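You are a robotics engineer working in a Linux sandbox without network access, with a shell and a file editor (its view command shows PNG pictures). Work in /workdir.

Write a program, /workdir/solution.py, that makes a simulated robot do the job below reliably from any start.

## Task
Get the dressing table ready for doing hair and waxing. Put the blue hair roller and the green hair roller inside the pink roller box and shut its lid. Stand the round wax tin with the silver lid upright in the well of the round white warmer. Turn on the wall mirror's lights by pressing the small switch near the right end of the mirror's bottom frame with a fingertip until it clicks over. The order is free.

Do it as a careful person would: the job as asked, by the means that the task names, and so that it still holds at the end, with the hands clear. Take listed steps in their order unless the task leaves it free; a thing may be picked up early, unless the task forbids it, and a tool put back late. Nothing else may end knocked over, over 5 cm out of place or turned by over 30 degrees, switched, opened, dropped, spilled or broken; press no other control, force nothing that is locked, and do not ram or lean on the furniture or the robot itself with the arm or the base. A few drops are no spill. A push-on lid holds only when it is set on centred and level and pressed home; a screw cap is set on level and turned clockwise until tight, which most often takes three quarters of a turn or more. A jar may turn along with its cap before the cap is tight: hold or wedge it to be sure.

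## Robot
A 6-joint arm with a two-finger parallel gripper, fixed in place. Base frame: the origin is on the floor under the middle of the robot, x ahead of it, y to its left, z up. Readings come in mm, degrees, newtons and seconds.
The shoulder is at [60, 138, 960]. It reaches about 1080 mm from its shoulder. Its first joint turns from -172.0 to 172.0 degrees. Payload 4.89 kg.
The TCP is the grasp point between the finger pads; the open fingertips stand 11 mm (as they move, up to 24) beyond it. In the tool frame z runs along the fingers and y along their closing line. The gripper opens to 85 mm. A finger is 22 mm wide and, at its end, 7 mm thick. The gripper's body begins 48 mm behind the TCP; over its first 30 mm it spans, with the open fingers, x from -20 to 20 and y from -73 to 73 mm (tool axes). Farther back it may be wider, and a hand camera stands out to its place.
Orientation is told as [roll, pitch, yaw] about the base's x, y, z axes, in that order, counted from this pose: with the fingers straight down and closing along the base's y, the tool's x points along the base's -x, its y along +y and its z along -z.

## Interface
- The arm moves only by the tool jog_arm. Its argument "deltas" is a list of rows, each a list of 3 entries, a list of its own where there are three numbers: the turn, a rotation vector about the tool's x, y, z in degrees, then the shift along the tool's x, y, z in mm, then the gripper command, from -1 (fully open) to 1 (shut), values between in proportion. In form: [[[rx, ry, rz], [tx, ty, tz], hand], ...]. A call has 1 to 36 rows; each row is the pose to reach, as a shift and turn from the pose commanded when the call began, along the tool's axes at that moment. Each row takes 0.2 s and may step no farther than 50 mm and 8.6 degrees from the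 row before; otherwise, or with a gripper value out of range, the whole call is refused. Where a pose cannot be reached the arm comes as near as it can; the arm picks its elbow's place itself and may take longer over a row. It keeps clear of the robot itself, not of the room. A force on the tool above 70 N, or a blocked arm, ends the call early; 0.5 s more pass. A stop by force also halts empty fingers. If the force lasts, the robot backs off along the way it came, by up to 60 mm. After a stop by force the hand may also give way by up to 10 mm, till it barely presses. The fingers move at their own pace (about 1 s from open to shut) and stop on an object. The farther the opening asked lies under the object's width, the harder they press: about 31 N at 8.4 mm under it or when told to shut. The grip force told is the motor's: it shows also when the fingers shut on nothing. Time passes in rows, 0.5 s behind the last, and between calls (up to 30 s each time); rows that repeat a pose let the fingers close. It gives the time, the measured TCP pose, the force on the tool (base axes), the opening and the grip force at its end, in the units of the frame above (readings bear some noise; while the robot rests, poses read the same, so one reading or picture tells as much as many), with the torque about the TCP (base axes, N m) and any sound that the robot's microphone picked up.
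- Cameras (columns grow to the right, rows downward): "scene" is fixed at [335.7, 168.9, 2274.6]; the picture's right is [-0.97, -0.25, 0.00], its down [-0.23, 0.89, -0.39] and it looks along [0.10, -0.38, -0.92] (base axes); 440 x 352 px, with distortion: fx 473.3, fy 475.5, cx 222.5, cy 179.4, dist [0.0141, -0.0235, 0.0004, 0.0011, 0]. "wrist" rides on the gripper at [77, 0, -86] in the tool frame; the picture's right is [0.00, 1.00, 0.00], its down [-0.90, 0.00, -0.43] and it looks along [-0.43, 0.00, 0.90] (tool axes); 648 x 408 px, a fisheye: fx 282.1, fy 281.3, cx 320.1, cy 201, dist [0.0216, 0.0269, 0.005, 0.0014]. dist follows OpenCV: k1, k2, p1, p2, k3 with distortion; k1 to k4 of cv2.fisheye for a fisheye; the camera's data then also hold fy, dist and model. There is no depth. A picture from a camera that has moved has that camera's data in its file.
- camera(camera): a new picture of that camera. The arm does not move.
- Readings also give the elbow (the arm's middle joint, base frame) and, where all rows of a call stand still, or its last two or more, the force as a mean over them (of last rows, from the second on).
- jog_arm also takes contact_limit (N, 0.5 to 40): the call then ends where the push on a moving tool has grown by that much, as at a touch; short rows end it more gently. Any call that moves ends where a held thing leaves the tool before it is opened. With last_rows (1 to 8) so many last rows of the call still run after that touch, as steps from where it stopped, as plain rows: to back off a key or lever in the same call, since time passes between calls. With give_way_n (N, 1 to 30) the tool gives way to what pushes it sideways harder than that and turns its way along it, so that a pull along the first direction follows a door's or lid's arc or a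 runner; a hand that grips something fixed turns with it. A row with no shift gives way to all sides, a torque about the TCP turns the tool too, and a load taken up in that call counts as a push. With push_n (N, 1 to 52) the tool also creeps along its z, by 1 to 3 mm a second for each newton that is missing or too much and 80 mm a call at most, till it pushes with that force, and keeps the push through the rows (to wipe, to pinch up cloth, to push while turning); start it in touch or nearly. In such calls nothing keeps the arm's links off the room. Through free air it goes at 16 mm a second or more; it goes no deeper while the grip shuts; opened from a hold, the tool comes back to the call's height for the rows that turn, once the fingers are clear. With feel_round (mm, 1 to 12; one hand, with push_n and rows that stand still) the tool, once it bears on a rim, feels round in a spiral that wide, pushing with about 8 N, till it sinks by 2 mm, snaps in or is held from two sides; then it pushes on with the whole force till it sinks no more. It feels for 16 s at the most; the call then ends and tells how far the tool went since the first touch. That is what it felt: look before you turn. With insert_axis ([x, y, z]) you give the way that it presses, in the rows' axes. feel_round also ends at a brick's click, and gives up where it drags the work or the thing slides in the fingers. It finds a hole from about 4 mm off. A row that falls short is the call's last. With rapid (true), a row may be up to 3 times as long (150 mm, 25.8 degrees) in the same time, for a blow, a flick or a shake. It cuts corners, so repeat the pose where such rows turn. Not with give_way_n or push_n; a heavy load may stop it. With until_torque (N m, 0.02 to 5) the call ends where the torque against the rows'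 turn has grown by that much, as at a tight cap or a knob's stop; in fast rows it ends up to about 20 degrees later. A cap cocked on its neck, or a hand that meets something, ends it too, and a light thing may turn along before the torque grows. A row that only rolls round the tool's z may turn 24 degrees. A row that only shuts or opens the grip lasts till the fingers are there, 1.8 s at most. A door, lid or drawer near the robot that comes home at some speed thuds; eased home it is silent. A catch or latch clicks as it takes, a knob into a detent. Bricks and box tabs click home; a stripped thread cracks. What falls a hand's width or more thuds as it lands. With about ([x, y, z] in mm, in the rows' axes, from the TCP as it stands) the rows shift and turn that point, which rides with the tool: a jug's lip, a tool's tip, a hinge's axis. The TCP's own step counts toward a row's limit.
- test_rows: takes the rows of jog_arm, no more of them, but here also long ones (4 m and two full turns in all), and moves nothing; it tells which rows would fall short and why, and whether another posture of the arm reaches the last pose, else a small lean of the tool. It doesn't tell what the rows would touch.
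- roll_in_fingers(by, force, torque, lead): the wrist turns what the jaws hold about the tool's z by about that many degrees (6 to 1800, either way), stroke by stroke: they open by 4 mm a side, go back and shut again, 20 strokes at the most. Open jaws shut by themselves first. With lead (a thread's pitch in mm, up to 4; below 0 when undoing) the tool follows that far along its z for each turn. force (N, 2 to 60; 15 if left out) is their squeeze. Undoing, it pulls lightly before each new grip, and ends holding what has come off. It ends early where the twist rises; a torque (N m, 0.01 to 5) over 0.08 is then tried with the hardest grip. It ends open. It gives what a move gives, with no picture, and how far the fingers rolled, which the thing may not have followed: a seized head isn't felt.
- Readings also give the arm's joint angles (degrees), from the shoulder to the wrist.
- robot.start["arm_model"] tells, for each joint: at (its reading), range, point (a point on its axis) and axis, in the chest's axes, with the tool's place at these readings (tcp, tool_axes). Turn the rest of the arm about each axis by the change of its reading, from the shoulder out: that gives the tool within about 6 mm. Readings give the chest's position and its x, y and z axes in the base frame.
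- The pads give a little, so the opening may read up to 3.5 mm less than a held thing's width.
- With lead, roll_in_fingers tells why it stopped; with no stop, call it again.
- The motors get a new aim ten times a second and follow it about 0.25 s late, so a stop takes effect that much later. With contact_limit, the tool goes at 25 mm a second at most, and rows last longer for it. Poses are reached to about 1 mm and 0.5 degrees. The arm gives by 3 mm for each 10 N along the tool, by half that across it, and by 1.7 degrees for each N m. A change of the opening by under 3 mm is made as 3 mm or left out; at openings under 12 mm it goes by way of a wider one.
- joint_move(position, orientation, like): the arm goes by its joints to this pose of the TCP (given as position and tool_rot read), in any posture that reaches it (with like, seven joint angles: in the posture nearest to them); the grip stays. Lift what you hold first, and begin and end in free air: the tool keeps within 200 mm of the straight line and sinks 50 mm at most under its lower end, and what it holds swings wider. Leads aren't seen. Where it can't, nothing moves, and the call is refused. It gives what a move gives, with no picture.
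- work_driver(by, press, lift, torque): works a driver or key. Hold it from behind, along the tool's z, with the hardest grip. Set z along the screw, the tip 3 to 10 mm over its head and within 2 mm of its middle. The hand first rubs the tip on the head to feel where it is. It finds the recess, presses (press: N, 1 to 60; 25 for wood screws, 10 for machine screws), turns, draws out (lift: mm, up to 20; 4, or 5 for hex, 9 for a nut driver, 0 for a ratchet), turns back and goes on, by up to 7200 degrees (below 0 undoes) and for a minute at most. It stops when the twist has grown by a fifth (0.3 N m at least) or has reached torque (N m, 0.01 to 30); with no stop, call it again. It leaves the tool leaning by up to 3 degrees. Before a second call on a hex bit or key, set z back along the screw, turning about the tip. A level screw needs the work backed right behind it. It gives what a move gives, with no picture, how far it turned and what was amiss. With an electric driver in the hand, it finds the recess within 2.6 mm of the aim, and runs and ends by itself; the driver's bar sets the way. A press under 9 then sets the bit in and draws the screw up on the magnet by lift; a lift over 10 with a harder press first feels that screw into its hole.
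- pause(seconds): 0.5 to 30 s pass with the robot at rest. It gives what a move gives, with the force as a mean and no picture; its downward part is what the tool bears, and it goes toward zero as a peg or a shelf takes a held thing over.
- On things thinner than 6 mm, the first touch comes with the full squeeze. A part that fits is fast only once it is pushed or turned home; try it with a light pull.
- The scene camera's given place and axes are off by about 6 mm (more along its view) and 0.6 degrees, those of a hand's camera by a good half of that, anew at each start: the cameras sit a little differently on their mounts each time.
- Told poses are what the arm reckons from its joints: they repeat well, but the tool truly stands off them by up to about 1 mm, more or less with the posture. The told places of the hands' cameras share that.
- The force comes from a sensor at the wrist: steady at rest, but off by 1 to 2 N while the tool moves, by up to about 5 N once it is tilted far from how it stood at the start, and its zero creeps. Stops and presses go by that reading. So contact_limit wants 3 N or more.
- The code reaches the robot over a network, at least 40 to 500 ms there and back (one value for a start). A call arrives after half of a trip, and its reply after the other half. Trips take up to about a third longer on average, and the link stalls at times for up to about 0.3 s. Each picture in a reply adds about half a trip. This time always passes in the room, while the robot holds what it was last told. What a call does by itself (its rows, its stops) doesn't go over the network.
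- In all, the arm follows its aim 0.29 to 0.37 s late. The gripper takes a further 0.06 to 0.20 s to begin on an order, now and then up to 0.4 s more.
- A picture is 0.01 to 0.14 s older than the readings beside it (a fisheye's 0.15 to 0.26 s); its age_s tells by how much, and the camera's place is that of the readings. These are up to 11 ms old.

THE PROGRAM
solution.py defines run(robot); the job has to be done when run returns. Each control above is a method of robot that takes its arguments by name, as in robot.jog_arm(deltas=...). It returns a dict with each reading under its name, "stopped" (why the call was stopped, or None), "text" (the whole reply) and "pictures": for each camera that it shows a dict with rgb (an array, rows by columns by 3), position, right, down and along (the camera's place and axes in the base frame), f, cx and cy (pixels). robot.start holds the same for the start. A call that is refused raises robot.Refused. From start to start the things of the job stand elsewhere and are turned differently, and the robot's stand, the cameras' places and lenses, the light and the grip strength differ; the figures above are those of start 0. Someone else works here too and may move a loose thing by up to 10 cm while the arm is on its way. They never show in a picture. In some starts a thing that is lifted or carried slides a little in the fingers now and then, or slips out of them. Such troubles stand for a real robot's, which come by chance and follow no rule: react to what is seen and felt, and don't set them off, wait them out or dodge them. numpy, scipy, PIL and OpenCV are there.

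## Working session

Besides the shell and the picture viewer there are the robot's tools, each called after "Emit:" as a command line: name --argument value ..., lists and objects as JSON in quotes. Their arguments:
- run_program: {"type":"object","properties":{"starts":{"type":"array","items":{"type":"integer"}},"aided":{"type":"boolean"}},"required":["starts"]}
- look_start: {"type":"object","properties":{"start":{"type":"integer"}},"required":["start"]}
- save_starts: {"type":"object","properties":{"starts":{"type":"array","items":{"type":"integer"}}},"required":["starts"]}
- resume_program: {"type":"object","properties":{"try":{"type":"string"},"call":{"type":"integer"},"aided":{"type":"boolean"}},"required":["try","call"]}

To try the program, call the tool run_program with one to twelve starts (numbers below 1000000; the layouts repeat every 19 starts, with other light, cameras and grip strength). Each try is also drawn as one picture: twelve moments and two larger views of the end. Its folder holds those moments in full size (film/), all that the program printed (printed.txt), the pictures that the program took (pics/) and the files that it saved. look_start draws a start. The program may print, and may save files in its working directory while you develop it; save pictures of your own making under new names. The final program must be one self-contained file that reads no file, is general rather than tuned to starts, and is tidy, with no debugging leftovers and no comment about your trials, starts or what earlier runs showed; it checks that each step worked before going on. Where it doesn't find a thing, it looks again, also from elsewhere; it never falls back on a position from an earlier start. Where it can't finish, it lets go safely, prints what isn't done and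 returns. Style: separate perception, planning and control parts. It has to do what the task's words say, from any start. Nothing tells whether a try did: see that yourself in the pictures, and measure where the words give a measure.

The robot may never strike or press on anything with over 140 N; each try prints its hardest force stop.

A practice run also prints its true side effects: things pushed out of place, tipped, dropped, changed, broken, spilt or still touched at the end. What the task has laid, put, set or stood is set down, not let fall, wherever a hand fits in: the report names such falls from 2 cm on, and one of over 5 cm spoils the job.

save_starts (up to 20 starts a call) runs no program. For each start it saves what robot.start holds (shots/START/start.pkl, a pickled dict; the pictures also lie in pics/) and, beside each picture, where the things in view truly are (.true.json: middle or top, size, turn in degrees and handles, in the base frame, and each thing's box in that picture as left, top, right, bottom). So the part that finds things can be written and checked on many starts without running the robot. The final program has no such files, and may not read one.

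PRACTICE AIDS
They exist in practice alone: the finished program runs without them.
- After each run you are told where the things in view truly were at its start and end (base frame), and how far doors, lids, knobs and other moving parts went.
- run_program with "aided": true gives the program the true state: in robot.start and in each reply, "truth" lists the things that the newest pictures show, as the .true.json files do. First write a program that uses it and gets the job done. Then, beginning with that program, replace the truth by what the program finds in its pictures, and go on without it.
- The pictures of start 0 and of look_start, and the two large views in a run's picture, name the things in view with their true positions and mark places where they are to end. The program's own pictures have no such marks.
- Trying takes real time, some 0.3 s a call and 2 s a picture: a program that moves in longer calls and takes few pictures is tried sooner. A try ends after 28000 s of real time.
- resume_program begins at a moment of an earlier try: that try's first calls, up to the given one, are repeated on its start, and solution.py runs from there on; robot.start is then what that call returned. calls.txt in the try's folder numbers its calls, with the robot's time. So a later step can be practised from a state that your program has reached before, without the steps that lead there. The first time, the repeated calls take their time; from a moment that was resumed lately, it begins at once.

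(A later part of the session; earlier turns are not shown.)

View /workdir/v/a.png

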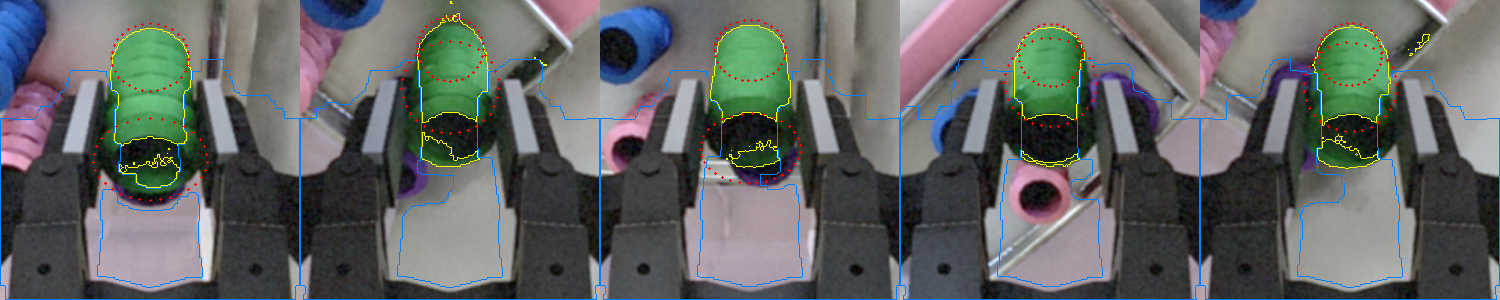

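```bash
cd /workdir; wc -l src/*.py; cat build.sh; cat src/00_head.py src/10_geom.py src/20_view.py
```

```text
   14 src/00_head.py
  184 src/10_geom.py
  218 src/20_view.py
  181 src/30_find.py
  106 src/32_rollers.py
   56 src/34_mirror.py
   65 src/36_scene.py
  229 src/40_plan.py
   88 src/50_control.py
  295 src/60_job.py
 1436 total
cat src/*.py > sol_dev.py
if [ "$1" = dev ]; then cat src/*.py devtail.py > solution.py; else cat src/*.py > solution.py; fi
"""Ready the dressing table: rollers into their box, lid shut, wax tin into the warmer, mirror lights on.

Parts: geometry, perception (pictures -> places), planning (places -> hand poses),
control (hand poses -> robot calls) and the job itself. Lengths are in mm and angles in degrees.
"""
from copy import copy
from dataclasses import dataclass, field, replace

import cv2
import numpy as np
from scipy import ndimage
from scipy.optimize import least_squares
from scipy.spatial.transform import Rotation

# ======================================================================================
# Geometry: the sizes of the things and of the hand
# ======================================================================================

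TABLE_Z, TABLE_DEPTH, TABLE_WIDTH = 780.0, 520.0, 1020.0

ROLLER_RADIUS, ROLLER_LENGTH, ROLLER_CHAMFER = 16.0, 62.0, 3.4
TIN_RADIUS, TIN_HEIGHT, CAP_HEIGHT = 37.7, 75.0, 13.0
WELL_RADIUS, WARMER_RADIUS = 49.6, 69.0
WARMER_TOP, WELL_FLOOR = TABLE_Z + 85.0, TABLE_Z + 35.0

# The box frame stands under the middle of the tray: u (first axis) towards the hinge, v to the left.
BOX_FRONT, BOX_BACK, BOX_SIDE, LEDGE_TOP = -97.0, 61.0, 97.0, TABLE_Z + 46.0
TRAY_DEPTH, TRAY_WIDTH, TRAY_WALL = 57.0, 90.0, 3.0  # inner half sizes
TRAY_FLOOR, TRAY_RIM = TABLE_Z + 49.0, TABLE_Z + 65.0
HINGE_U, HINGE_Z = 62.0, TABLE_Z + 66.0
LID_LENGTH, LID_HEIGHT, LID_TAB, LID_OPEN = 124.0, 52.0, 17.0, 100.0

MIRROR_BAND = 58.0  # the width of the mirror's frame

UP = np.array([0.0, 0.0, 1.0])
FINGERS_DOWN = np.diag([-1.0, 1.0, -1.0])
FULL_OPENING = 85.0
CAMERA_PLACE, CAMERA_TILT = np.array([76.8, 0.0, -85.8]), 25.47  # the hand camera in the tool frame


def turn(axis, degrees):
    return Rotation.from_euler(axis, degrees, degrees=True).as_matrix()


def unit(vector):
    return vector / (np.linalg.norm(vector, axis=-1, keepdims=True) + 1e-12)


@dataclass
class Pose:
    """A frame in the base frame: its origin and its axes as columns."""
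    origin: np.ndarray
    axes: np.ndarray

    def to_base(self, points):
        return self.origin + np.asarray(points, float) @ self.axes.T

    def to_local(self, points):
        return (np.asarray(points, float) - self.origin) @ self.axes

    def shifted(self, shift):
        return Pose(self.origin + shift, self.axes)

    @property
    def yaw(self):
        return np.degrees(np.arctan2(self.axes[1, 0], self.axes[0, 0]))


def level_frame(x, y, yaw):
    """A frame on the floor, so that its heights are those of the base frame."""
    return Pose(np.array([x, y, 0.0]), turn("z", yaw))


def circle(centre, radius, axis=UP, count=48):
    """Points on a circle and its tangents there."""
    first = unit(np.cross(axis, [0.0, 1.0, 0.0] if abs(axis[1]) < 0.9 else [1.0, 0.0, 0.0]))
    second = np.cross(axis, first)
    angle = np.linspace(0, 2 * np.pi, count, endpoint=False)[:, None]
    outward = np.cos(angle) * first + np.sin(angle) * second
    return centre + radius * outward, np.cross(axis, outward)


def segment(start, end, count):
    """Points on a straight line and its tangents there."""
    start, end = np.asarray(start, float), np.asarray(end, float)
    return np.linspace(start, end, count), np.tile(unit(end - start), (count, 1))


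def joined(*curves):
    return tuple(np.vstack(part) for part in zip(*curves))


def lattice(*axes):
    """All combinations of the values along each axis, one to a row."""
    return np.stack(np.meshgrid(*axes, indexing="ij"), axis=-1).reshape(-1, len(axes)).astype(float)


def lid_frame(box, angle):
    """The lid's frame at the hinge. Shut, its axes are the box's: it spans -LID_LENGTH to 0 in u."""
    return Pose(box.to_base([HINGE_U, 0.0, HINGE_Z]), box.axes @ turn("y", angle))


def over_box(box, point):
    u, v, _ = box.to_local(point)
    return bool(BOX_FRONT < u < BOX_BACK and abs(v) < BOX_SIDE)


@dataclass
class Cylinder:
    centre: np.ndarray
    axis: np.ndarray
    radius: float
    length: float

    @property
    def upright(self):
        return abs(self.axis[2]) > 0.94

    @property
    def top(self):
        return self.centre + self.axis * np.sign(self.axis[2]) * self.length / 2

    def rims(self, inset=0.0, narrowing=0.0):
        ends = (self.centre + side * self.axis * (self.length / 2 - inset) for side in (-1, 1))
        return np.vstack([circle(end, self.radius - narrowing, self.axis, 32)[0] for end in ends])

    def skin(self):
        ring = circle(self.centre, self.radius, self.axis, 24)[0]
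        return np.vstack([ring + along * self.axis for along in np.linspace(-0.5, 0.5, 8) * self.length])

    def distance(self, points):
        offset = points - self.centre
        along = offset @ self.axis
        across = np.sqrt(np.maximum((offset ** 2).sum(axis=-1) - along ** 2, 0))
        return outside(np.stack([across - self.radius, np.abs(along) - self.length / 2], axis=-1))

    def slipped(self, tool, across, along, swing):
        """Where it is after sliding along the tool's x and z and swinging about the closing line."""
        return replace(self, centre=self.centre + tool.axes @ [across, 0, along],
                       axis=tool.axes @ turn("y", swing) @ tool.axes.T @ self.axis)

    def carried(self, old, new):
        """Where it is after riding along from one frame to another."""
        return replace(self, centre=new.to_base(old.to_local(self.centre)), axis=new.axes @ old.axes.T @ self.axis)


@dataclass
class Block:
    frame: Pose
    low: tuple
    high: tuple

    def distance(self, points):
        local = self.frame.to_local(points)
        return outside(np.maximum(np.array(self.low) - local, local - np.array(self.high)))


def outside(excess):
    """Signed distance from how far a point exceeds a shape's limits in each direction."""
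    return np.linalg.norm(np.maximum(excess, 0), axis=-1) + np.minimum(excess.max(axis=-1), 0)


def standing(x, y, floor, radius, height):
    return Cylinder(np.array([x, y, floor + height / 2]), UP, radius, height)


@dataclass
class Table:
    """The table top in a frame square with it: u towards the wall, v to the left."""
    frame: Pose
    front: float
    left: float

    @property
    def spans(self):
        return (self.front, self.front + TABLE_DEPTH), (self.left - TABLE_WIDTH, self.left)

    def holds(self, point):
        return all(low < place < high for place, (low, high) in zip(self.frame.to_local(point), self.spans))


def tip_reach(opening):
    """How far the fingertips stand beyond the TCP; each finger swings on a 57.5 mm link."""
    return np.sqrt(57.5 ** 2 - (opening / 2 - 5.5) ** 2) - 33.0


def hand_blocks(opening):
    """The gripper as blocks in the tool frame: (low corner, high corner)."""
    half, tip = opening / 2, tip_reach(opening)
    knuckle = max(half + 31, 60)
    side = [((-11, half, tip - 20), (11, half + 9, tip)),
            ((-11, half, tip - 38), (11, half + 15, tip - 20)),
            ((-20, half, tip - 58), (20, half + 31, tip - 38)),
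            ((-20, 0, -95), (20, knuckle, tip - 58))]
    mirrored = [((lo[0], -hi[1], lo[2]), (hi[0], -lo[1], hi[2])) for lo, hi in side]
    return np.array(side + mirrored + [((-38, -40, -142), (38, 40, -66))], float)


# ======================================================================================
# Perception: pictures
# ======================================================================================

# Balanced colours: hue, hue half width, range of saturation, range of value.
COLOURS = {"pink": (342, 14, (0.38, 0.74), (0.38, 3.0)),
           "mauve": (312, 32, (0.13, 0.40), (0.30, 1.2)),
           "blue": (220, 20, (0.50, 2.0), (0.07, 3.0)),
           "green": (125, 32, (0.42, 2.0), (0.05, 3.0)),
           "purple": (264, 18, (0.45, 2.0), (0.07, 3.0))}
COLOUR_FRINGE = 1.1  # pixels by which blur shrinks a patch of colour


def within(value, low, high):
    """1 inside a range and 0 outside, with soft ends."""
    return np.clip((value / low - 1) * 4 + 0.5, 0, 1) * np.clip((1 - value / high) * 6 + 0.5, 0, 1)


class View:
    """One picture with its camera model. Hand pictures come with the opening and know what the gripper hides."""

    def __init__(self, picture, opening=None, mount=(0, 0, 0, 0, 0, 0)):
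        self.focal = np.array([picture["f"], picture["fy"]], float)
        self.centre = np.array([picture["cx"], picture["cy"]], float)
        self.dist = np.array(picture["dist"], float)
        self.fisheye = picture["model"] == "fisheye"
        axes = np.array([picture["right"], picture["down"], picture["along"]], float).T
        self.told = Pose(np.array(picture["position"], float), Rotation.from_matrix(axes).as_matrix())
        self.tool, self.opening = None, opening
        self.mounted(np.array(mount, float))
        if opening is not None:
            tool_axes = self.told.axes @ turn("z", -90) @ turn("y", CAMERA_TILT)
            self.tool = Pose(self.told.origin - tool_axes @ CAMERA_PLACE, tool_axes)
        raw = np.asarray(picture["rgb"], np.float32)[..., :3]
        self.size = np.array(raw.shape[1::-1])
        self.in_frame = self._frame_mask()
        self.clear = self.in_frame & ~self._hand_mask(raw)
        self.rgb = self._balanced(cv2.GaussianBlur(raw, (0, 0), 0.7))
        self.grey = self.rgb.mean(axis=2)

    def mounted(self, mount):
        """Correct the told camera pose by a shift and a rotation vector in the camera's own axes."""
        self.camera = Pose(self.told.to_base(mount[:3]),
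                           self.told.axes @ Rotation.from_rotvec(mount[3:], degrees=True).as_matrix())
        return self

    def with_hand(self):
        """The same view with nothing masked and the dark tones spread out, to look at the hand itself."""
        view = copy(self)
        view.clear, view.rgb = self.in_frame, np.sqrt(self.rgb)
        return view

    def project(self, points):
        q = self.camera.to_local(points)
        k = self.dist
        if self.fisheye:
            across = np.hypot(q[..., 0], q[..., 1]) + 1e-9
            angle = np.minimum(np.arctan2(across, q[..., 2]), 1.6)
            a2 = angle ** 2
            bent = angle * (1 + a2 * (k[0] + a2 * (k[1] + a2 * (k[2] + a2 * k[3]))))
            flat = q[..., :2] * (bent / across)[..., None]
        else:
            depth = np.maximum(q[..., 2], 1.0)
            x, y = np.clip(q[..., 0] / depth, -1.5, 1.5), np.clip(q[..., 1] / depth, -1.5, 1.5)
            r2 = x * x + y * y
            gain = 1 + r2 * (k[0] + r2 * (k[1] + r2 * k[4]))
            flat = np.stack([x * gain + 2 * k[2] * x * y + k[3] * (r2 + 2 * x * x),
                             y * gain + 2 * k[3] * x * y + k[2] * (r2 + 2 * y * y)], axis=-1)
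        return flat * self.focal + self.centre

    def rays(self, pixels):
        flat = ((np.asarray(pixels, float) - self.centre) / self.focal).reshape(-1, 1, 2)
        undistort = cv2.fisheye.undistortPoints if self.fisheye else cv2.undistortPoints
        flat = undistort(flat, np.eye(3), self.dist).reshape(-1, 2)
        return unit(np.c_[flat, np.ones(len(flat))] @ self.camera.axes.T)

    def on_level(self, pixels, height):
        """Where the rays through these pixels meet a level plane."""
        rays, eye = self.rays(pixels), self.camera.origin
        return eye + rays * ((height - eye[2]) / np.minimum(rays[:, 2], -1e-3))[:, None]

    def normals(self, points, tangents):
        """Picture directions across a curve, to the right of its run as the camera sees it."""
        run = unit(self.project(points + 0.1 * tangents) - self.project(points - 0.1 * tangents))
        return np.stack([-run[..., 1], run[..., 0]], axis=-1)

    @staticmethod
    def sample(image, pixels):
        """Bilinear values of an image at any array of pixels; zero outside."""
        flat = np.asarray(pixels, np.float32).reshape(-1, 2)
        padded = np.pad(flat, ((0, -len(flat) % 512), (0, 0))).reshape(-1, 512, 2)
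        values = cv2.remap(image.astype(np.float32, copy=False), padded, None, cv2.INTER_LINEAR)
        return values.reshape(-1, *image.shape[2:])[:len(flat)].reshape(pixels.shape[:-1] + image.shape[2:])

    def sees(self, pixels):
        return self.sample(self.clear, pixels) > 0.99

    def colour(self, name):
        """How well each pixel matches a named colour, from 0 to 1."""
        hue, hue_width, saturation, value = COLOURS[name]
        h, s, v = np.moveaxis(cv2.cvtColor(self.rgb, cv2.COLOR_RGB2HSV), 2, 0)
        hue_off = np.abs((h - hue + 180) % 360 - 180)
        return (np.clip((hue_width - hue_off) / 6 + 0.5, 0, 1) * within(s, *saturation) * within(v, *value)
                * self.clear).astype(np.float32)

    def rectified(self, image, frame, first, second, third):
        """An image resampled on a plane of a frame (one coordinate a number, two arrays), and what is seen of it."""
        axes = [np.atleast_1d(axis) for axis in (first, second, third)]
        shape = [len(axis) for axis in axes if len(axis) > 1]
        pixels = self.project(frame.to_base(lattice(*axes))).reshape(*shape, 2)
        return self.sample(image, pixels), self.sees(pixels)

    def _frame_mask(self):
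        x, y = np.meshgrid(np.arange(self.size[0]), np.arange(self.size[1]))
        spread = np.hypot((x - self.centre[0]) / self.focal[0], (y - self.centre[1]) / self.focal[1])
        return spread < 1.15 if self.fisheye else np.ones(x.shape, bool)

    def _hand_mask(self, raw):
        """Pixels of the gripper: its fingers' ends, and what is dark near the rest of its modelled outline."""
        near, ends = (np.zeros(raw.shape[:2], np.uint8) for _ in range(2))
        if self.tool is None:
            return near > 0
        for low, high in hand_blocks(self.opening):
            grid = lattice(*np.linspace(low, high, 4).T)
            hull = cv2.convexHull(self.project(self.tool.to_base(grid)).astype(np.int32))
            for image in (near, ends) if low[2] > -35 else (near,):
                cv2.fillConvexPoly(image, hull, 1)
        smooth = cv2.GaussianBlur(raw, (0, 0), 1.0)
        black = (smooth.max(axis=2) < 45) & (np.ptp(smooth, axis=2) < 12)
        dark = black.astype(np.uint8) & cv2.dilate(near, np.ones((17, 17), np.uint8))
        dark = cv2.morphologyEx(dark, cv2.MORPH_OPEN, np.ones((3, 3), np.uint8)) | ends
        labels = cv2.connectedComponents(dark)[1]
        body = np.isin(labels, np.setdiff1d(labels[-3], [0])).astype(np.uint8) | ends
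        body = cv2.morphologyEx(body, cv2.MORPH_CLOSE, np.ones((11, 11), np.uint8))
        return cv2.dilate(body, np.ones((7, 7), np.uint8)) > 0

    def _balanced(self, raw):
        """Colours relative to the pale surfaces that fill most of every picture."""
        pixels = raw[self.clear][::7]
        bright = pixels[pixels.sum(axis=1) > np.percentile(pixels.sum(axis=1), 50)]
        return raw / np.median(bright, axis=0).astype(np.float32)


def edge_contrast(view, points, tangents):
    """The mean contrast across a projected outline; the leading axes of the points may hold many outlines."""
    pixels, across = view.project(points), 1.5 * view.normals(points, tangents)
    step = np.linalg.norm(view.sample(view.rgb, pixels + across) - view.sample(view.rgb, pixels - across), axis=-1)
    return (np.minimum(step, 0.26) * view.sees(pixels)).mean(axis=-1)


def edge_targets(view, points, tangents, reach):
    """Search across a projected curve for its edge: pixels, normals and weights (0 where none is seen)."""
    pixels, normals = view.project(points), view.normals(points, tangents)
    steps = np.arange(-reach - 1, reach + 1.01, 0.5)
    across = pixels[:, None] + steps[:, None] * normals[:, None]
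    profile = view.sample(view.rgb, across)
    slope = np.linalg.norm(profile[:, 2:] - profile[:, :-2], axis=2) / np.sqrt(3)
    steps = steps[1:-1]
    peak = (slope[:, 1:-1] >= slope[:, :-2]) & (slope[:, 1:-1] >= slope[:, 2:])
    merit = peak * np.sqrt(slope[:, 1:-1]) * np.exp(-0.5 * (steps[1:-1] / (0.7 * reach)) ** 2)
    best, row = merit.argmax(axis=1) + 1, np.arange(len(points))
    before, top, after = (slope[row, best + i] for i in (-1, 0, 1))
    offset = steps[best] + 0.25 * (after - before) / np.maximum(2 * top - before - after, 1e-6)
    weight = np.clip((top - 0.008) / 0.04, 0, 1) * (merit.max(axis=1) > 0) * view.sees(across).all(axis=1)
    return pixels + np.clip(offset, -reach, reach)[:, None] * normals, normals, weight


def fit_edges(model, guess, spread, reaches=(6, 4, 2.5, 2.5)):
    """Fit a model's outline to edges. model(numbers) gives (view, points, tangents) for each view.

    Gives the numbers and, for each view, the share of the outline in sight that lies on an edge.
    """
    guess, spread = np.array(guess, float), np.array(spread, float)
    numbers = guess

    def misses(trial):
        return [((view.project(points) - pixels) * normals).sum(axis=1)
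                for (view, points, _), (pixels, normals, _) in zip(model(trial), targets)]

    def residuals(trial):
        edge = np.concatenate([miss * weight for miss, (_, _, weight) in zip(misses(trial), targets)])
        return np.r_[np.sign(edge) * np.sqrt(np.log1p((edge / scale) ** 2)), (trial - guess) / spread]

    for reach in reaches:
        scale = 0.25 * reach
        targets = [edge_targets(*part, reach) for part in model(numbers)]
        numbers = least_squares(residuals, numbers, x_scale=spread, max_nfev=12).x
    support = [((np.abs(miss) < 1.2) & (weight > 0.15)).sum() / max(view.sees(pixels).sum(), 0.3 * len(miss))
               for miss, (pixels, _, weight), (view, _, _) in zip(misses(numbers), targets, model(numbers))]
    return numbers, np.array(support)


def pad_outline():
    """The edges of the fully open finger pads that the hand camera sees, in the tool frame."""
    half, tip, near, far = 42.9, 10.8, 10.95, -10.7
    curves = []
    for side in (-1, 1):
        curves += [segment([near, side * (half + 2.5), tip], [near, side * (half + 6), tip], 4),
                   segment([near, side * (half + 3), tip - 37.1], [near, side * (half + 6), tip - 37.1], 4),
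                   segment([-6, side * half, tip], [7, side * half, tip], 6),
                   segment([far, side * (half + 0.25), tip - 33], [far, side * (half + 0.25), tip - 5], 10)]
        curves += [segment([near, side * (half + out), tip - 34], [near, side * (half + out), tip - 2], 10)
                   for out in (1.5, 7.1)]
    return joined(*curves)


def find_mount(view):
    """How the hand camera really sits (see View.mounted), from where it sees the open fingers; None if unsure."""
    view = view.with_hand().mounted(np.zeros(6))
    points, tangents = pad_outline()
    points, tangents = view.tool.to_base(points), tangents @ view.tool.axes.T
    shifts = lattice(np.arange(-9, 9.1, 0.75), np.arange(-9, 9.1, 0.75), np.arange(-10.5, 10.6, 1.5))
    contrast = edge_contrast(view, points - (shifts @ view.told.axes.T)[:, None], tangents)
    mount, support = fit_edges(lambda trial: [(view.mounted(trial), points, tangents)],
                               [*shifts[contrast.argmax()], 0, 0, 0], [3, 3, 3, 0.3, 0.3, 0.3], (3, 2.5, 2))
    return mount if support[0] > 0.7 else None
```

```bash
cd /workdir; cat src/30_find.py src/32_rollers.py
```

```text
# ======================================================================================
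# Perception: the things
# ======================================================================================

def spot_box(views):
    """The open box's frame, roughly, from its pink ledge with the mauve lid behind; None if unseen."""
    across = np.linspace(-85, 85, 7)
    around = np.vstack([lattice([-128], across, [TABLE_Z]), lattice([-95, -70], [-122, 122], [LEDGE_TOP - 15])])
    marks = [("pink", 1.0, lattice([-89, -78, -68], across, [LEDGE_TOP])),
             ("pink", -0.5, lattice([-38, -15], across, [TRAY_FLOOR])),
             ("pink", -0.5, around),
             ("mauve", 0.6, lattice([105], across * 0.9, HINGE_Z + np.array([35, 85]))),
             ("mauve", -0.3, lattice([105], [-130, 130], HINGE_Z + np.array([35, 60, 85])))]
    maps = [{name: cv2.GaussianBlur(view.colour(name), (0, 0), 1.0) for name in ("pink", "mauve")} for view in views]

    def scores(poses):
        spin = np.exp(1j * np.radians(poses[:, 2:3]))
        total = np.zeros(len(poses))
        for name, weight, points in marks:
            flat = (points[:, 0] + 1j * points[:, 1]) * spin + poses[:, :1] + 1j * poses[:, 1:2]
            placed = np.stack([flat.real, flat.imag, np.broadcast_to(points[:, 2], flat.shape)], axis=-1)
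            pixels = [view.project(placed) for view in views]
            found = sum(View.sample(colours[name], px).sum(axis=1) for colours, px in zip(maps, pixels))
            seen = sum(view.sees(px).sum(axis=1) for view, px in zip(views, pixels))
            total += weight * found / np.maximum(seen, 0.7 * len(points))
        return total

    ledge = np.vstack([view.on_level(np.argwhere(colours["pink"] > 0.6)[:, ::-1], LEDGE_TOP)
                       for view, colours in zip(views, maps) if (colours["pink"] > 0.6).any()] or [np.zeros((0, 3))])
    ledge = np.unique(np.round(ledge[np.hypot(*ledge[:, :2].T) < 1250, :2] / 14) * 14, axis=0)
    if not len(ledge):
        return None
    poses = np.vstack([np.c_[ledge + 78 * turn("z", yaw)[:2, 0], np.full(len(ledge), yaw)] for yaw in range(-180, 180, 8)])
    # The box opens towards the robot; its image in the mirror opens the other way.
    poses = poses[np.cos(np.radians(poses[:, 2]) - np.arctan2(poses[:, 1], poses[:, 0])) > 0.1]
    best = poses[scores(poses).argmax()]
    for step in (4.0, 2.0, 1.0):
        poses = best + lattice(*[np.arange(-3, 4)] * 3) * [step, step, step / 2]
        merit = scores(poses)
        best = poses[merit.argmax()]
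    return level_frame(*best) if merit.max() > 0.8 else None


def fit_box(view, rough):
    """The box's frame, exactly, from the edges of its ledge and tray as seen from above the ledge."""
    rim_u, rim_v, ledge_z = TRAY_DEPTH + TRAY_WALL + 1, TRAY_WIDTH + TRAY_WALL, LEDGE_TOP - 3
    points, tangents = joined(
        segment([BOX_FRONT, -85, ledge_z], [BOX_FRONT, 85, ledge_z], 30),
        segment([-rim_u, -85, TRAY_RIM], [-rim_u, 85, TRAY_RIM], 20),
        *[segment([BOX_FRONT + 8, side * BOX_SIDE, ledge_z], [-68, side * BOX_SIDE, ledge_z], 14) for side in (-1, 1)],
        *[segment([-50, side * rim_v, TRAY_RIM], [50, side * rim_v, TRAY_RIM], 8) for side in (-1, 1)])

    def model(numbers):
        box = level_frame(*numbers)
        return [(view, box.to_base(points), tangents @ box.axes.T)]

    numbers, support = fit_edges(model, [*rough.origin[:2], rough.yaw], [8, 8, 3], (10, 6, 3, 2.5))
    return level_frame(*numbers) if support[0] > 0.5 else None


def find_table(view, box):
    """The table, from the first long, plain borders in front of the box and to its left."""
    def first_border(image, seen, places):
        fall = (image[:-3] - image[3:]) / (image[:-3] + image[3:] + 0.05)
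        both = seen[:-3] & seen[3:]
        strength = np.array([np.percentile(row[ok], 65) if ok.sum() > 25 else 0.0 for row, ok in zip(fall, both)])
        strong = np.flatnonzero(strength > max(0.08, 0.6 * strength.max()))
        if not len(strong):
            return None
        return places[strong[0] + strength[strong[0]:strong[0] + 5].argmax() + 1]

    u, v = np.arange(BOX_FRONT - 60, -600, -2.0), np.arange(-250, BOX_SIDE, 3.0)
    front = first_border(*view.rectified(view.grey, box, u, v, TABLE_Z), u)
    if front is None:
        return None
    u, v = np.linspace(front + 10, BOX_FRONT - 30, 60), np.arange(BOX_SIDE - 10, 500, 2.0)
    left = first_border(*(part.T for part in view.rectified(view.grey, box, u, v, TABLE_Z)), v)
    return None if left is None else Table(box, front, left)


def ring_peaks(view, frame, height, radii, u_span, v_span, step=2.0):
    """Middles of level rings with these radii at this height, best first: (place, score up to 1)."""
    margin = int(max(radii) / step) + 2
    u, v = (np.arange(low - margin * step, high + margin * step, step) for low, high in (u_span, v_span))
    total, count = (np.zeros((len(u) - 2 * margin, len(v) - 2 * margin), np.float32) for _ in range(2))
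    image, seen = view.rectified(view.rgb, frame, u, v, height)
    seen = cv2.erode(seen.astype(np.float32), np.ones((3, 3)))
    along_u, along_v = np.gradient(image / (image.mean(axis=2, keepdims=True) + 0.3) * 2 + np.log(image + 0.3), axis=(0, 1))
    angles = np.linspace(0, np.pi, 20, endpoint=False)
    for c, s in zip(np.cos(angles), np.sin(angles)):
        across = np.linalg.norm(c * along_u + s * along_v, axis=2)
        along = np.linalg.norm(c * along_v - s * along_u, axis=2)
        edge = np.clip((across - 1.5 * along) / (0.025 * step), 0, 1) * seen
        for reach in np.r_[radii, np.negative(radii)] / step:
            i, j = margin + round(reach * c), margin + round(reach * s)
            window = np.s_[i:i + total.shape[0], j:j + total.shape[1]]
            total += edge[window]
            count += seen[window]
    score = cv2.GaussianBlur(total / np.maximum(count, 1.7 * len(angles) * len(radii)), (0, 0), 0.6)
    peaks = np.argwhere(score == ndimage.maximum_filter(score, int(30 / step)))
    peaks = peaks[np.argsort(-score[tuple(peaks.T)])[:12]]
    return [(frame.to_base([u[margin + i], v[margin + j], height]), score[i, j]) for i, j in peaks]


def warmer_rim(centre):
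    return joined(circle(centre, WELL_RADIUS), circle(centre, WARMER_RADIUS))


def find_warmer(view, table):
    """The middle of the warmer's rim: a pale ring round a darker middle; None if unseen."""
    for centre, score in ring_peaks(view, table.frame, WARMER_TOP, (WELL_RADIUS, WARMER_RADIUS), *table.spans):
        ring, well = (np.median(view.sample(view.grey, view.project(circle(centre, radius)[0])))
                      for radius in ((WELL_RADIUS + WARMER_RADIUS) / 2, 15))
        if score > 0.45 and ring > 0.7 and well < 0.9 * ring and np.linalg.norm(centre - view.camera.origin) < 520:
            return fit_warmer(view, centre)
    return None


def fit_warmer(view, rough, hidden=None):
    """The middle of the rim, exactly; None if it is not there. A cylinder in front of it may be given."""
    rim, tangents = warmer_rim(np.zeros(3))
    if hidden is not None:
        sight = np.linspace(view.camera.origin, rough + rim, 40)
        free = hidden.distance(sight).min(axis=0) > 3
        rim, tangents = rim[free], tangents[free]
    shifts = lattice(np.arange(-9, 9.1, 1.5), np.arange(-9, 9.1, 1.5), [0])
    start = rough + shifts[edge_contrast(view, rough + shifts[:, None] + rim, tangents).argmax()]
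    place, support = fit_edges(lambda p: [(view, [*p, WARMER_TOP] + rim, tangents)], start[:2], [3, 3], (4, 2.5))
    return np.r_[place, WARMER_TOP] if support[0] > 0.55 else None


def is_plain_metal(view, top):
    """Whether the lid-sized disc at this place is smooth and nearly colourless."""
    grid = lattice(*[np.linspace(-1, 1, 15)] * 2, [0])
    grid = grid[np.linalg.norm(grid, axis=1) <= 1]
    pixels = view.project(top + 0.8 * TIN_RADIUS * grid)
    seen = view.sees(pixels)
    if seen.mean() < 0.6:
        return False
    face, (x, y, _) = view.sample(view.rgb, pixels)[seen], grid[seen].T
    grey, trend = face.mean(axis=1), np.c_[np.ones(len(x)), x, y, x * x, x * y, y * y]
    roughness = np.std(grey - trend @ np.linalg.lstsq(trend, grey, rcond=None)[0]) / (grey.mean() + 0.1)
    return roughness < 0.04 and np.percentile(np.ptp(face, axis=1) / (face.max(axis=1) + 0.1), 90) < 0.4


def find_tin(view, frame, floor, spans, allowed):
    """The tin standing on a floor of about this height, told by its lid as seen from near above; None if unseen."""
    for rough, score in ring_peaks(view, frame, floor + TIN_HEIGHT, (TIN_RADIUS,), *spans, 1.5):
        sight = view.camera.origin - rough
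        if score < 0.55 or np.linalg.norm(sight) > 480 or unit(sight)[2] < 0.68 or not allowed(rough):
            continue
        top, support = fit_edges(lambda p: [(view, *circle(p, TIN_RADIUS, count=60))], rough, [3, 3, 3], (4, 3, 2))
        if support[0] > 0.6 and is_plain_metal(view, top):
            return standing(*top[:2], top[2] - TIN_HEIGHT, TIN_RADIUS, TIN_HEIGHT)
    return None


def find_held_tin(view, expected):
    """The tin between the pads, from its lid, its flanks and the near side of its foot; None if it is not there."""
    view = view.with_hand()
    eye = view.camera.origin - expected.centre
    eye -= expected.axis * (eye @ expected.axis)
    rim, tangents = circle(np.zeros(3), TIN_RADIUS, expected.axis, 60)
    facing, half = unit(rim) @ unit(eye), expected.top - expected.centre
    flanks = rim[np.argsort(np.abs(facing - TIN_RADIUS / np.linalg.norm(eye)))[:2]]
    points, tangents = joined((0.98 * rim + half, tangents), (rim[facing > 0.7] - half, tangents[facing > 0.7]),
                              *[segment(flank - 0.9 * half, flank, 6) for flank in flanks])

    def outline(numbers):
        swing = view.tool.axes @ turn("y", numbers[2]) @ view.tool.axes.T
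        return expected.slipped(view.tool, *numbers).centre + points @ swing.T, tangents @ swing.T

    slides, swings = lattice(np.arange(-12, 12.1, 1.5), [0], np.arange(-4, 24, 1.0)), np.arange(-16, 16.1, 2)
    contrast = np.concatenate([edge_contrast(view, swung + (slides @ view.tool.axes.T)[:, None], swung_tangents)
                               for swung, swung_tangents in (outline([0, 0, swing]) for swing in swings)])
    trials = np.vstack([np.c_[slides[:, ::2], np.full(len(slides), swing)] for swing in swings])
    contrast *= 1 - 0.008 * np.linalg.norm(trials, axis=1)
    numbers, support = fit_edges(lambda n: [(view, *outline(n))], trials[contrast.argmax()], [1, 1, 1.5], (3, 2))
    return expected.slipped(view.tool, *numbers) if support[0] > 0.4 else None


ROLLERS_TO_STOW, ROLLERS_IN_BOX = ("blue", "green"), ("pink", "purple")


@dataclass
class Patch:
    """A patch of colour in a picture, told by how far it extends in each of many directions."""
    view: View
    middle: np.ndarray
    directions: np.ndarray
    extents: np.ndarray

    def misses(self, roller):
        outline = np.vstack([roller.rims(inset=ROLLER_CHAMFER), roller.rims(narrowing=ROLLER_CHAMFER)])
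        return (self.view.project(outline) @ self.directions.T).max(axis=0) - self.extents - COLOUR_FRINGE


def solid_part(patch, clear):
    """A patch with its dark bore filled in, and without thin fringes such as its gleam in a chrome wall."""
    hull = cv2.fillConvexPoly(np.zeros_like(patch), cv2.convexHull(cv2.findNonZero(patch)), 1)
    closed = cv2.morphologyEx(patch, cv2.MORPH_CLOSE, np.ones((3, 3), np.uint8))
    solid = hull & ndimage.binary_fill_holes(closed | ~clear)
    depth = cv2.distanceTransform(solid, cv2.DIST_L2, 5)
    cores = ndimage.label(depth > 0.45 * depth.max())[0]
    outside_core = (cores != cores.flat[depth.argmax()]).astype(np.uint8)
    return (cv2.distanceTransform(outside_core, cv2.DIST_L2, 5) <= 0.45 * depth.max() + 1.5) & (solid > 0) & clear


def find_patches(view, colour, share):
    """The largest patches of a colour of whose outline at least this share is not cut off by the hand or the border."""
    mask = (view.colour(colour) > 0.5).astype(np.uint8)
    _, labels, stats, _ = cv2.connectedComponentsWithStats(cv2.dilate(mask, np.ones((3, 3), np.uint8)))
    inner = cv2.erode(view.clear.astype(np.uint8), np.ones((5, 5), np.uint8), borderValue=0) > 0
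    directions = circle(np.zeros(3), 1.0, count=32)[0][:, :2]
    patches = []
    for label in 1 + np.argsort(-stats[1:, cv2.CC_STAT_AREA])[:4]:
        if stats[label, cv2.CC_STAT_AREA] < 80:
            break
        pixels = np.argwhere(solid_part(mask & (labels == label), view.clear))[:, ::-1]
        along = pixels @ directions.T
        cut = ~inner[pixels[:, 1], pixels[:, 0]]
        extents = along.max(axis=0, initial=-np.inf)
        free = along[cut].max(axis=0, initial=-np.inf) < extents - 1.0
        if free.mean() >= share:
            patches.append(Patch(view, pixels.mean(axis=0), directions[free], extents[free]))
    return patches


def fit_roller(patch, shape, guesses, spread):
    """The roller, of the poses that shape(numbers) gives, that matches a patch best, and its misfit in mm."""
    def residuals(numbers, guess):
        return np.r_[patch.misses(shape(numbers)), (numbers - guess) / spread]

    fits = [least_squares(residuals, guess, args=(np.array(guess),), loss="soft_l1", x_scale=spread, max_nfev=15)
            for guess in guesses]
    roller = shape(min(fits, key=lambda fit: fit.cost).x)
    pixel_size = np.linalg.norm(roller.centre - patch.view.camera.origin) / patch.view.focal[0]
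    return roller, np.abs(patch.misses(roller)).mean() * pixel_size


def roller_at(centre, heading=0.0, tilt=0.0):
    axis = turn("z", heading) @ turn("y", tilt) @ UP
    return Cylinder(np.array(centre, float), axis, ROLLER_RADIUS, ROLLER_LENGTH)


def resting_rollers(patch, box):
    """Rollers that stand or lie on the table or on the box where a patch is, each with its misfit."""
    found = []
    for floor in (TABLE_Z, TRAY_FLOOR):
        high, low = floor + ROLLER_LENGTH / 2, floor + ROLLER_RADIUS
        stands, lies = (patch.view.on_level([patch.middle], height)[0] for height in (high, low))
        if over_box(box, stands) == (floor > TABLE_Z):
            found.append(fit_roller(patch, lambda n: roller_at([*n, high]), [stands[:2]], [100, 100]))
        if over_box(box, lies) == (floor > TABLE_Z) and not any(misfit < 0.6 for _, misfit in found):
            roller, misfit = fit_roller(patch, lambda n: roller_at([*n[:2], low], n[2], 90),
                                        [[*lies[:2], heading] for heading in (0, 60, 120)], [100, 100, 500])
            found.append((roller, misfit + 0.3))
    return found


def leaning_rollers(patch, box):
    """The roller in any other pose that fits a patch, with its misfit, if it could be resting there."""
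    rough = patch.view.on_level([patch.middle], TABLE_Z + 45)[0]
    roller, misfit = fit_roller(patch, lambda n: roller_at(n[:3], *n[3:]),
                                [[*rough, heading, 55] for heading in range(0, 360, 90)], [100, 100, 30, 500, 100])
    highest_support = TRAY_RIM if over_box(box, roller.centre) else WELL_FLOOR
    return [(roller, misfit + 1.2)] if TABLE_Z - 8 < roller.rims()[:, 2].min() < highest_support + 5 else []


def find_roller(view, colour, table, box, share):
    """The roller of this colour, wherever it rests on the table or the box; None if unseen."""
    patches = [patch for patch in find_patches(view, colour, share)
               if table.holds(view.on_level([patch.middle], TABLE_Z + ROLLER_LENGTH / 2)[0])]
    found = [fit for patch in patches for fit in resting_rollers(patch, box)]
    if colour in ROLLERS_TO_STOW and not any(misfit < 1.6 for _, misfit in found):
        found += [fit for patch in patches[:1] for fit in leaning_rollers(patch, box)]
    roller, misfit = min(found, key=lambda fit: fit[1], default=(None, np.inf))
    return roller if misfit < 2.8 else None


def find_held_roller(view, colour, expected):
    """The roller between the pads, where it can only have slid or swung; None if it is not seen there."""
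    fits = [fit_roller(patch, lambda n: expected.slipped(view.tool, *n), [[0, 0, swing] for swing in (-25, 0, 25)], [8, 10, 20])
            for patch in find_patches(view, colour, 0.25)[:1]]
    return fits[0][0] if fits and fits[0][1] < 2.5 else None
```

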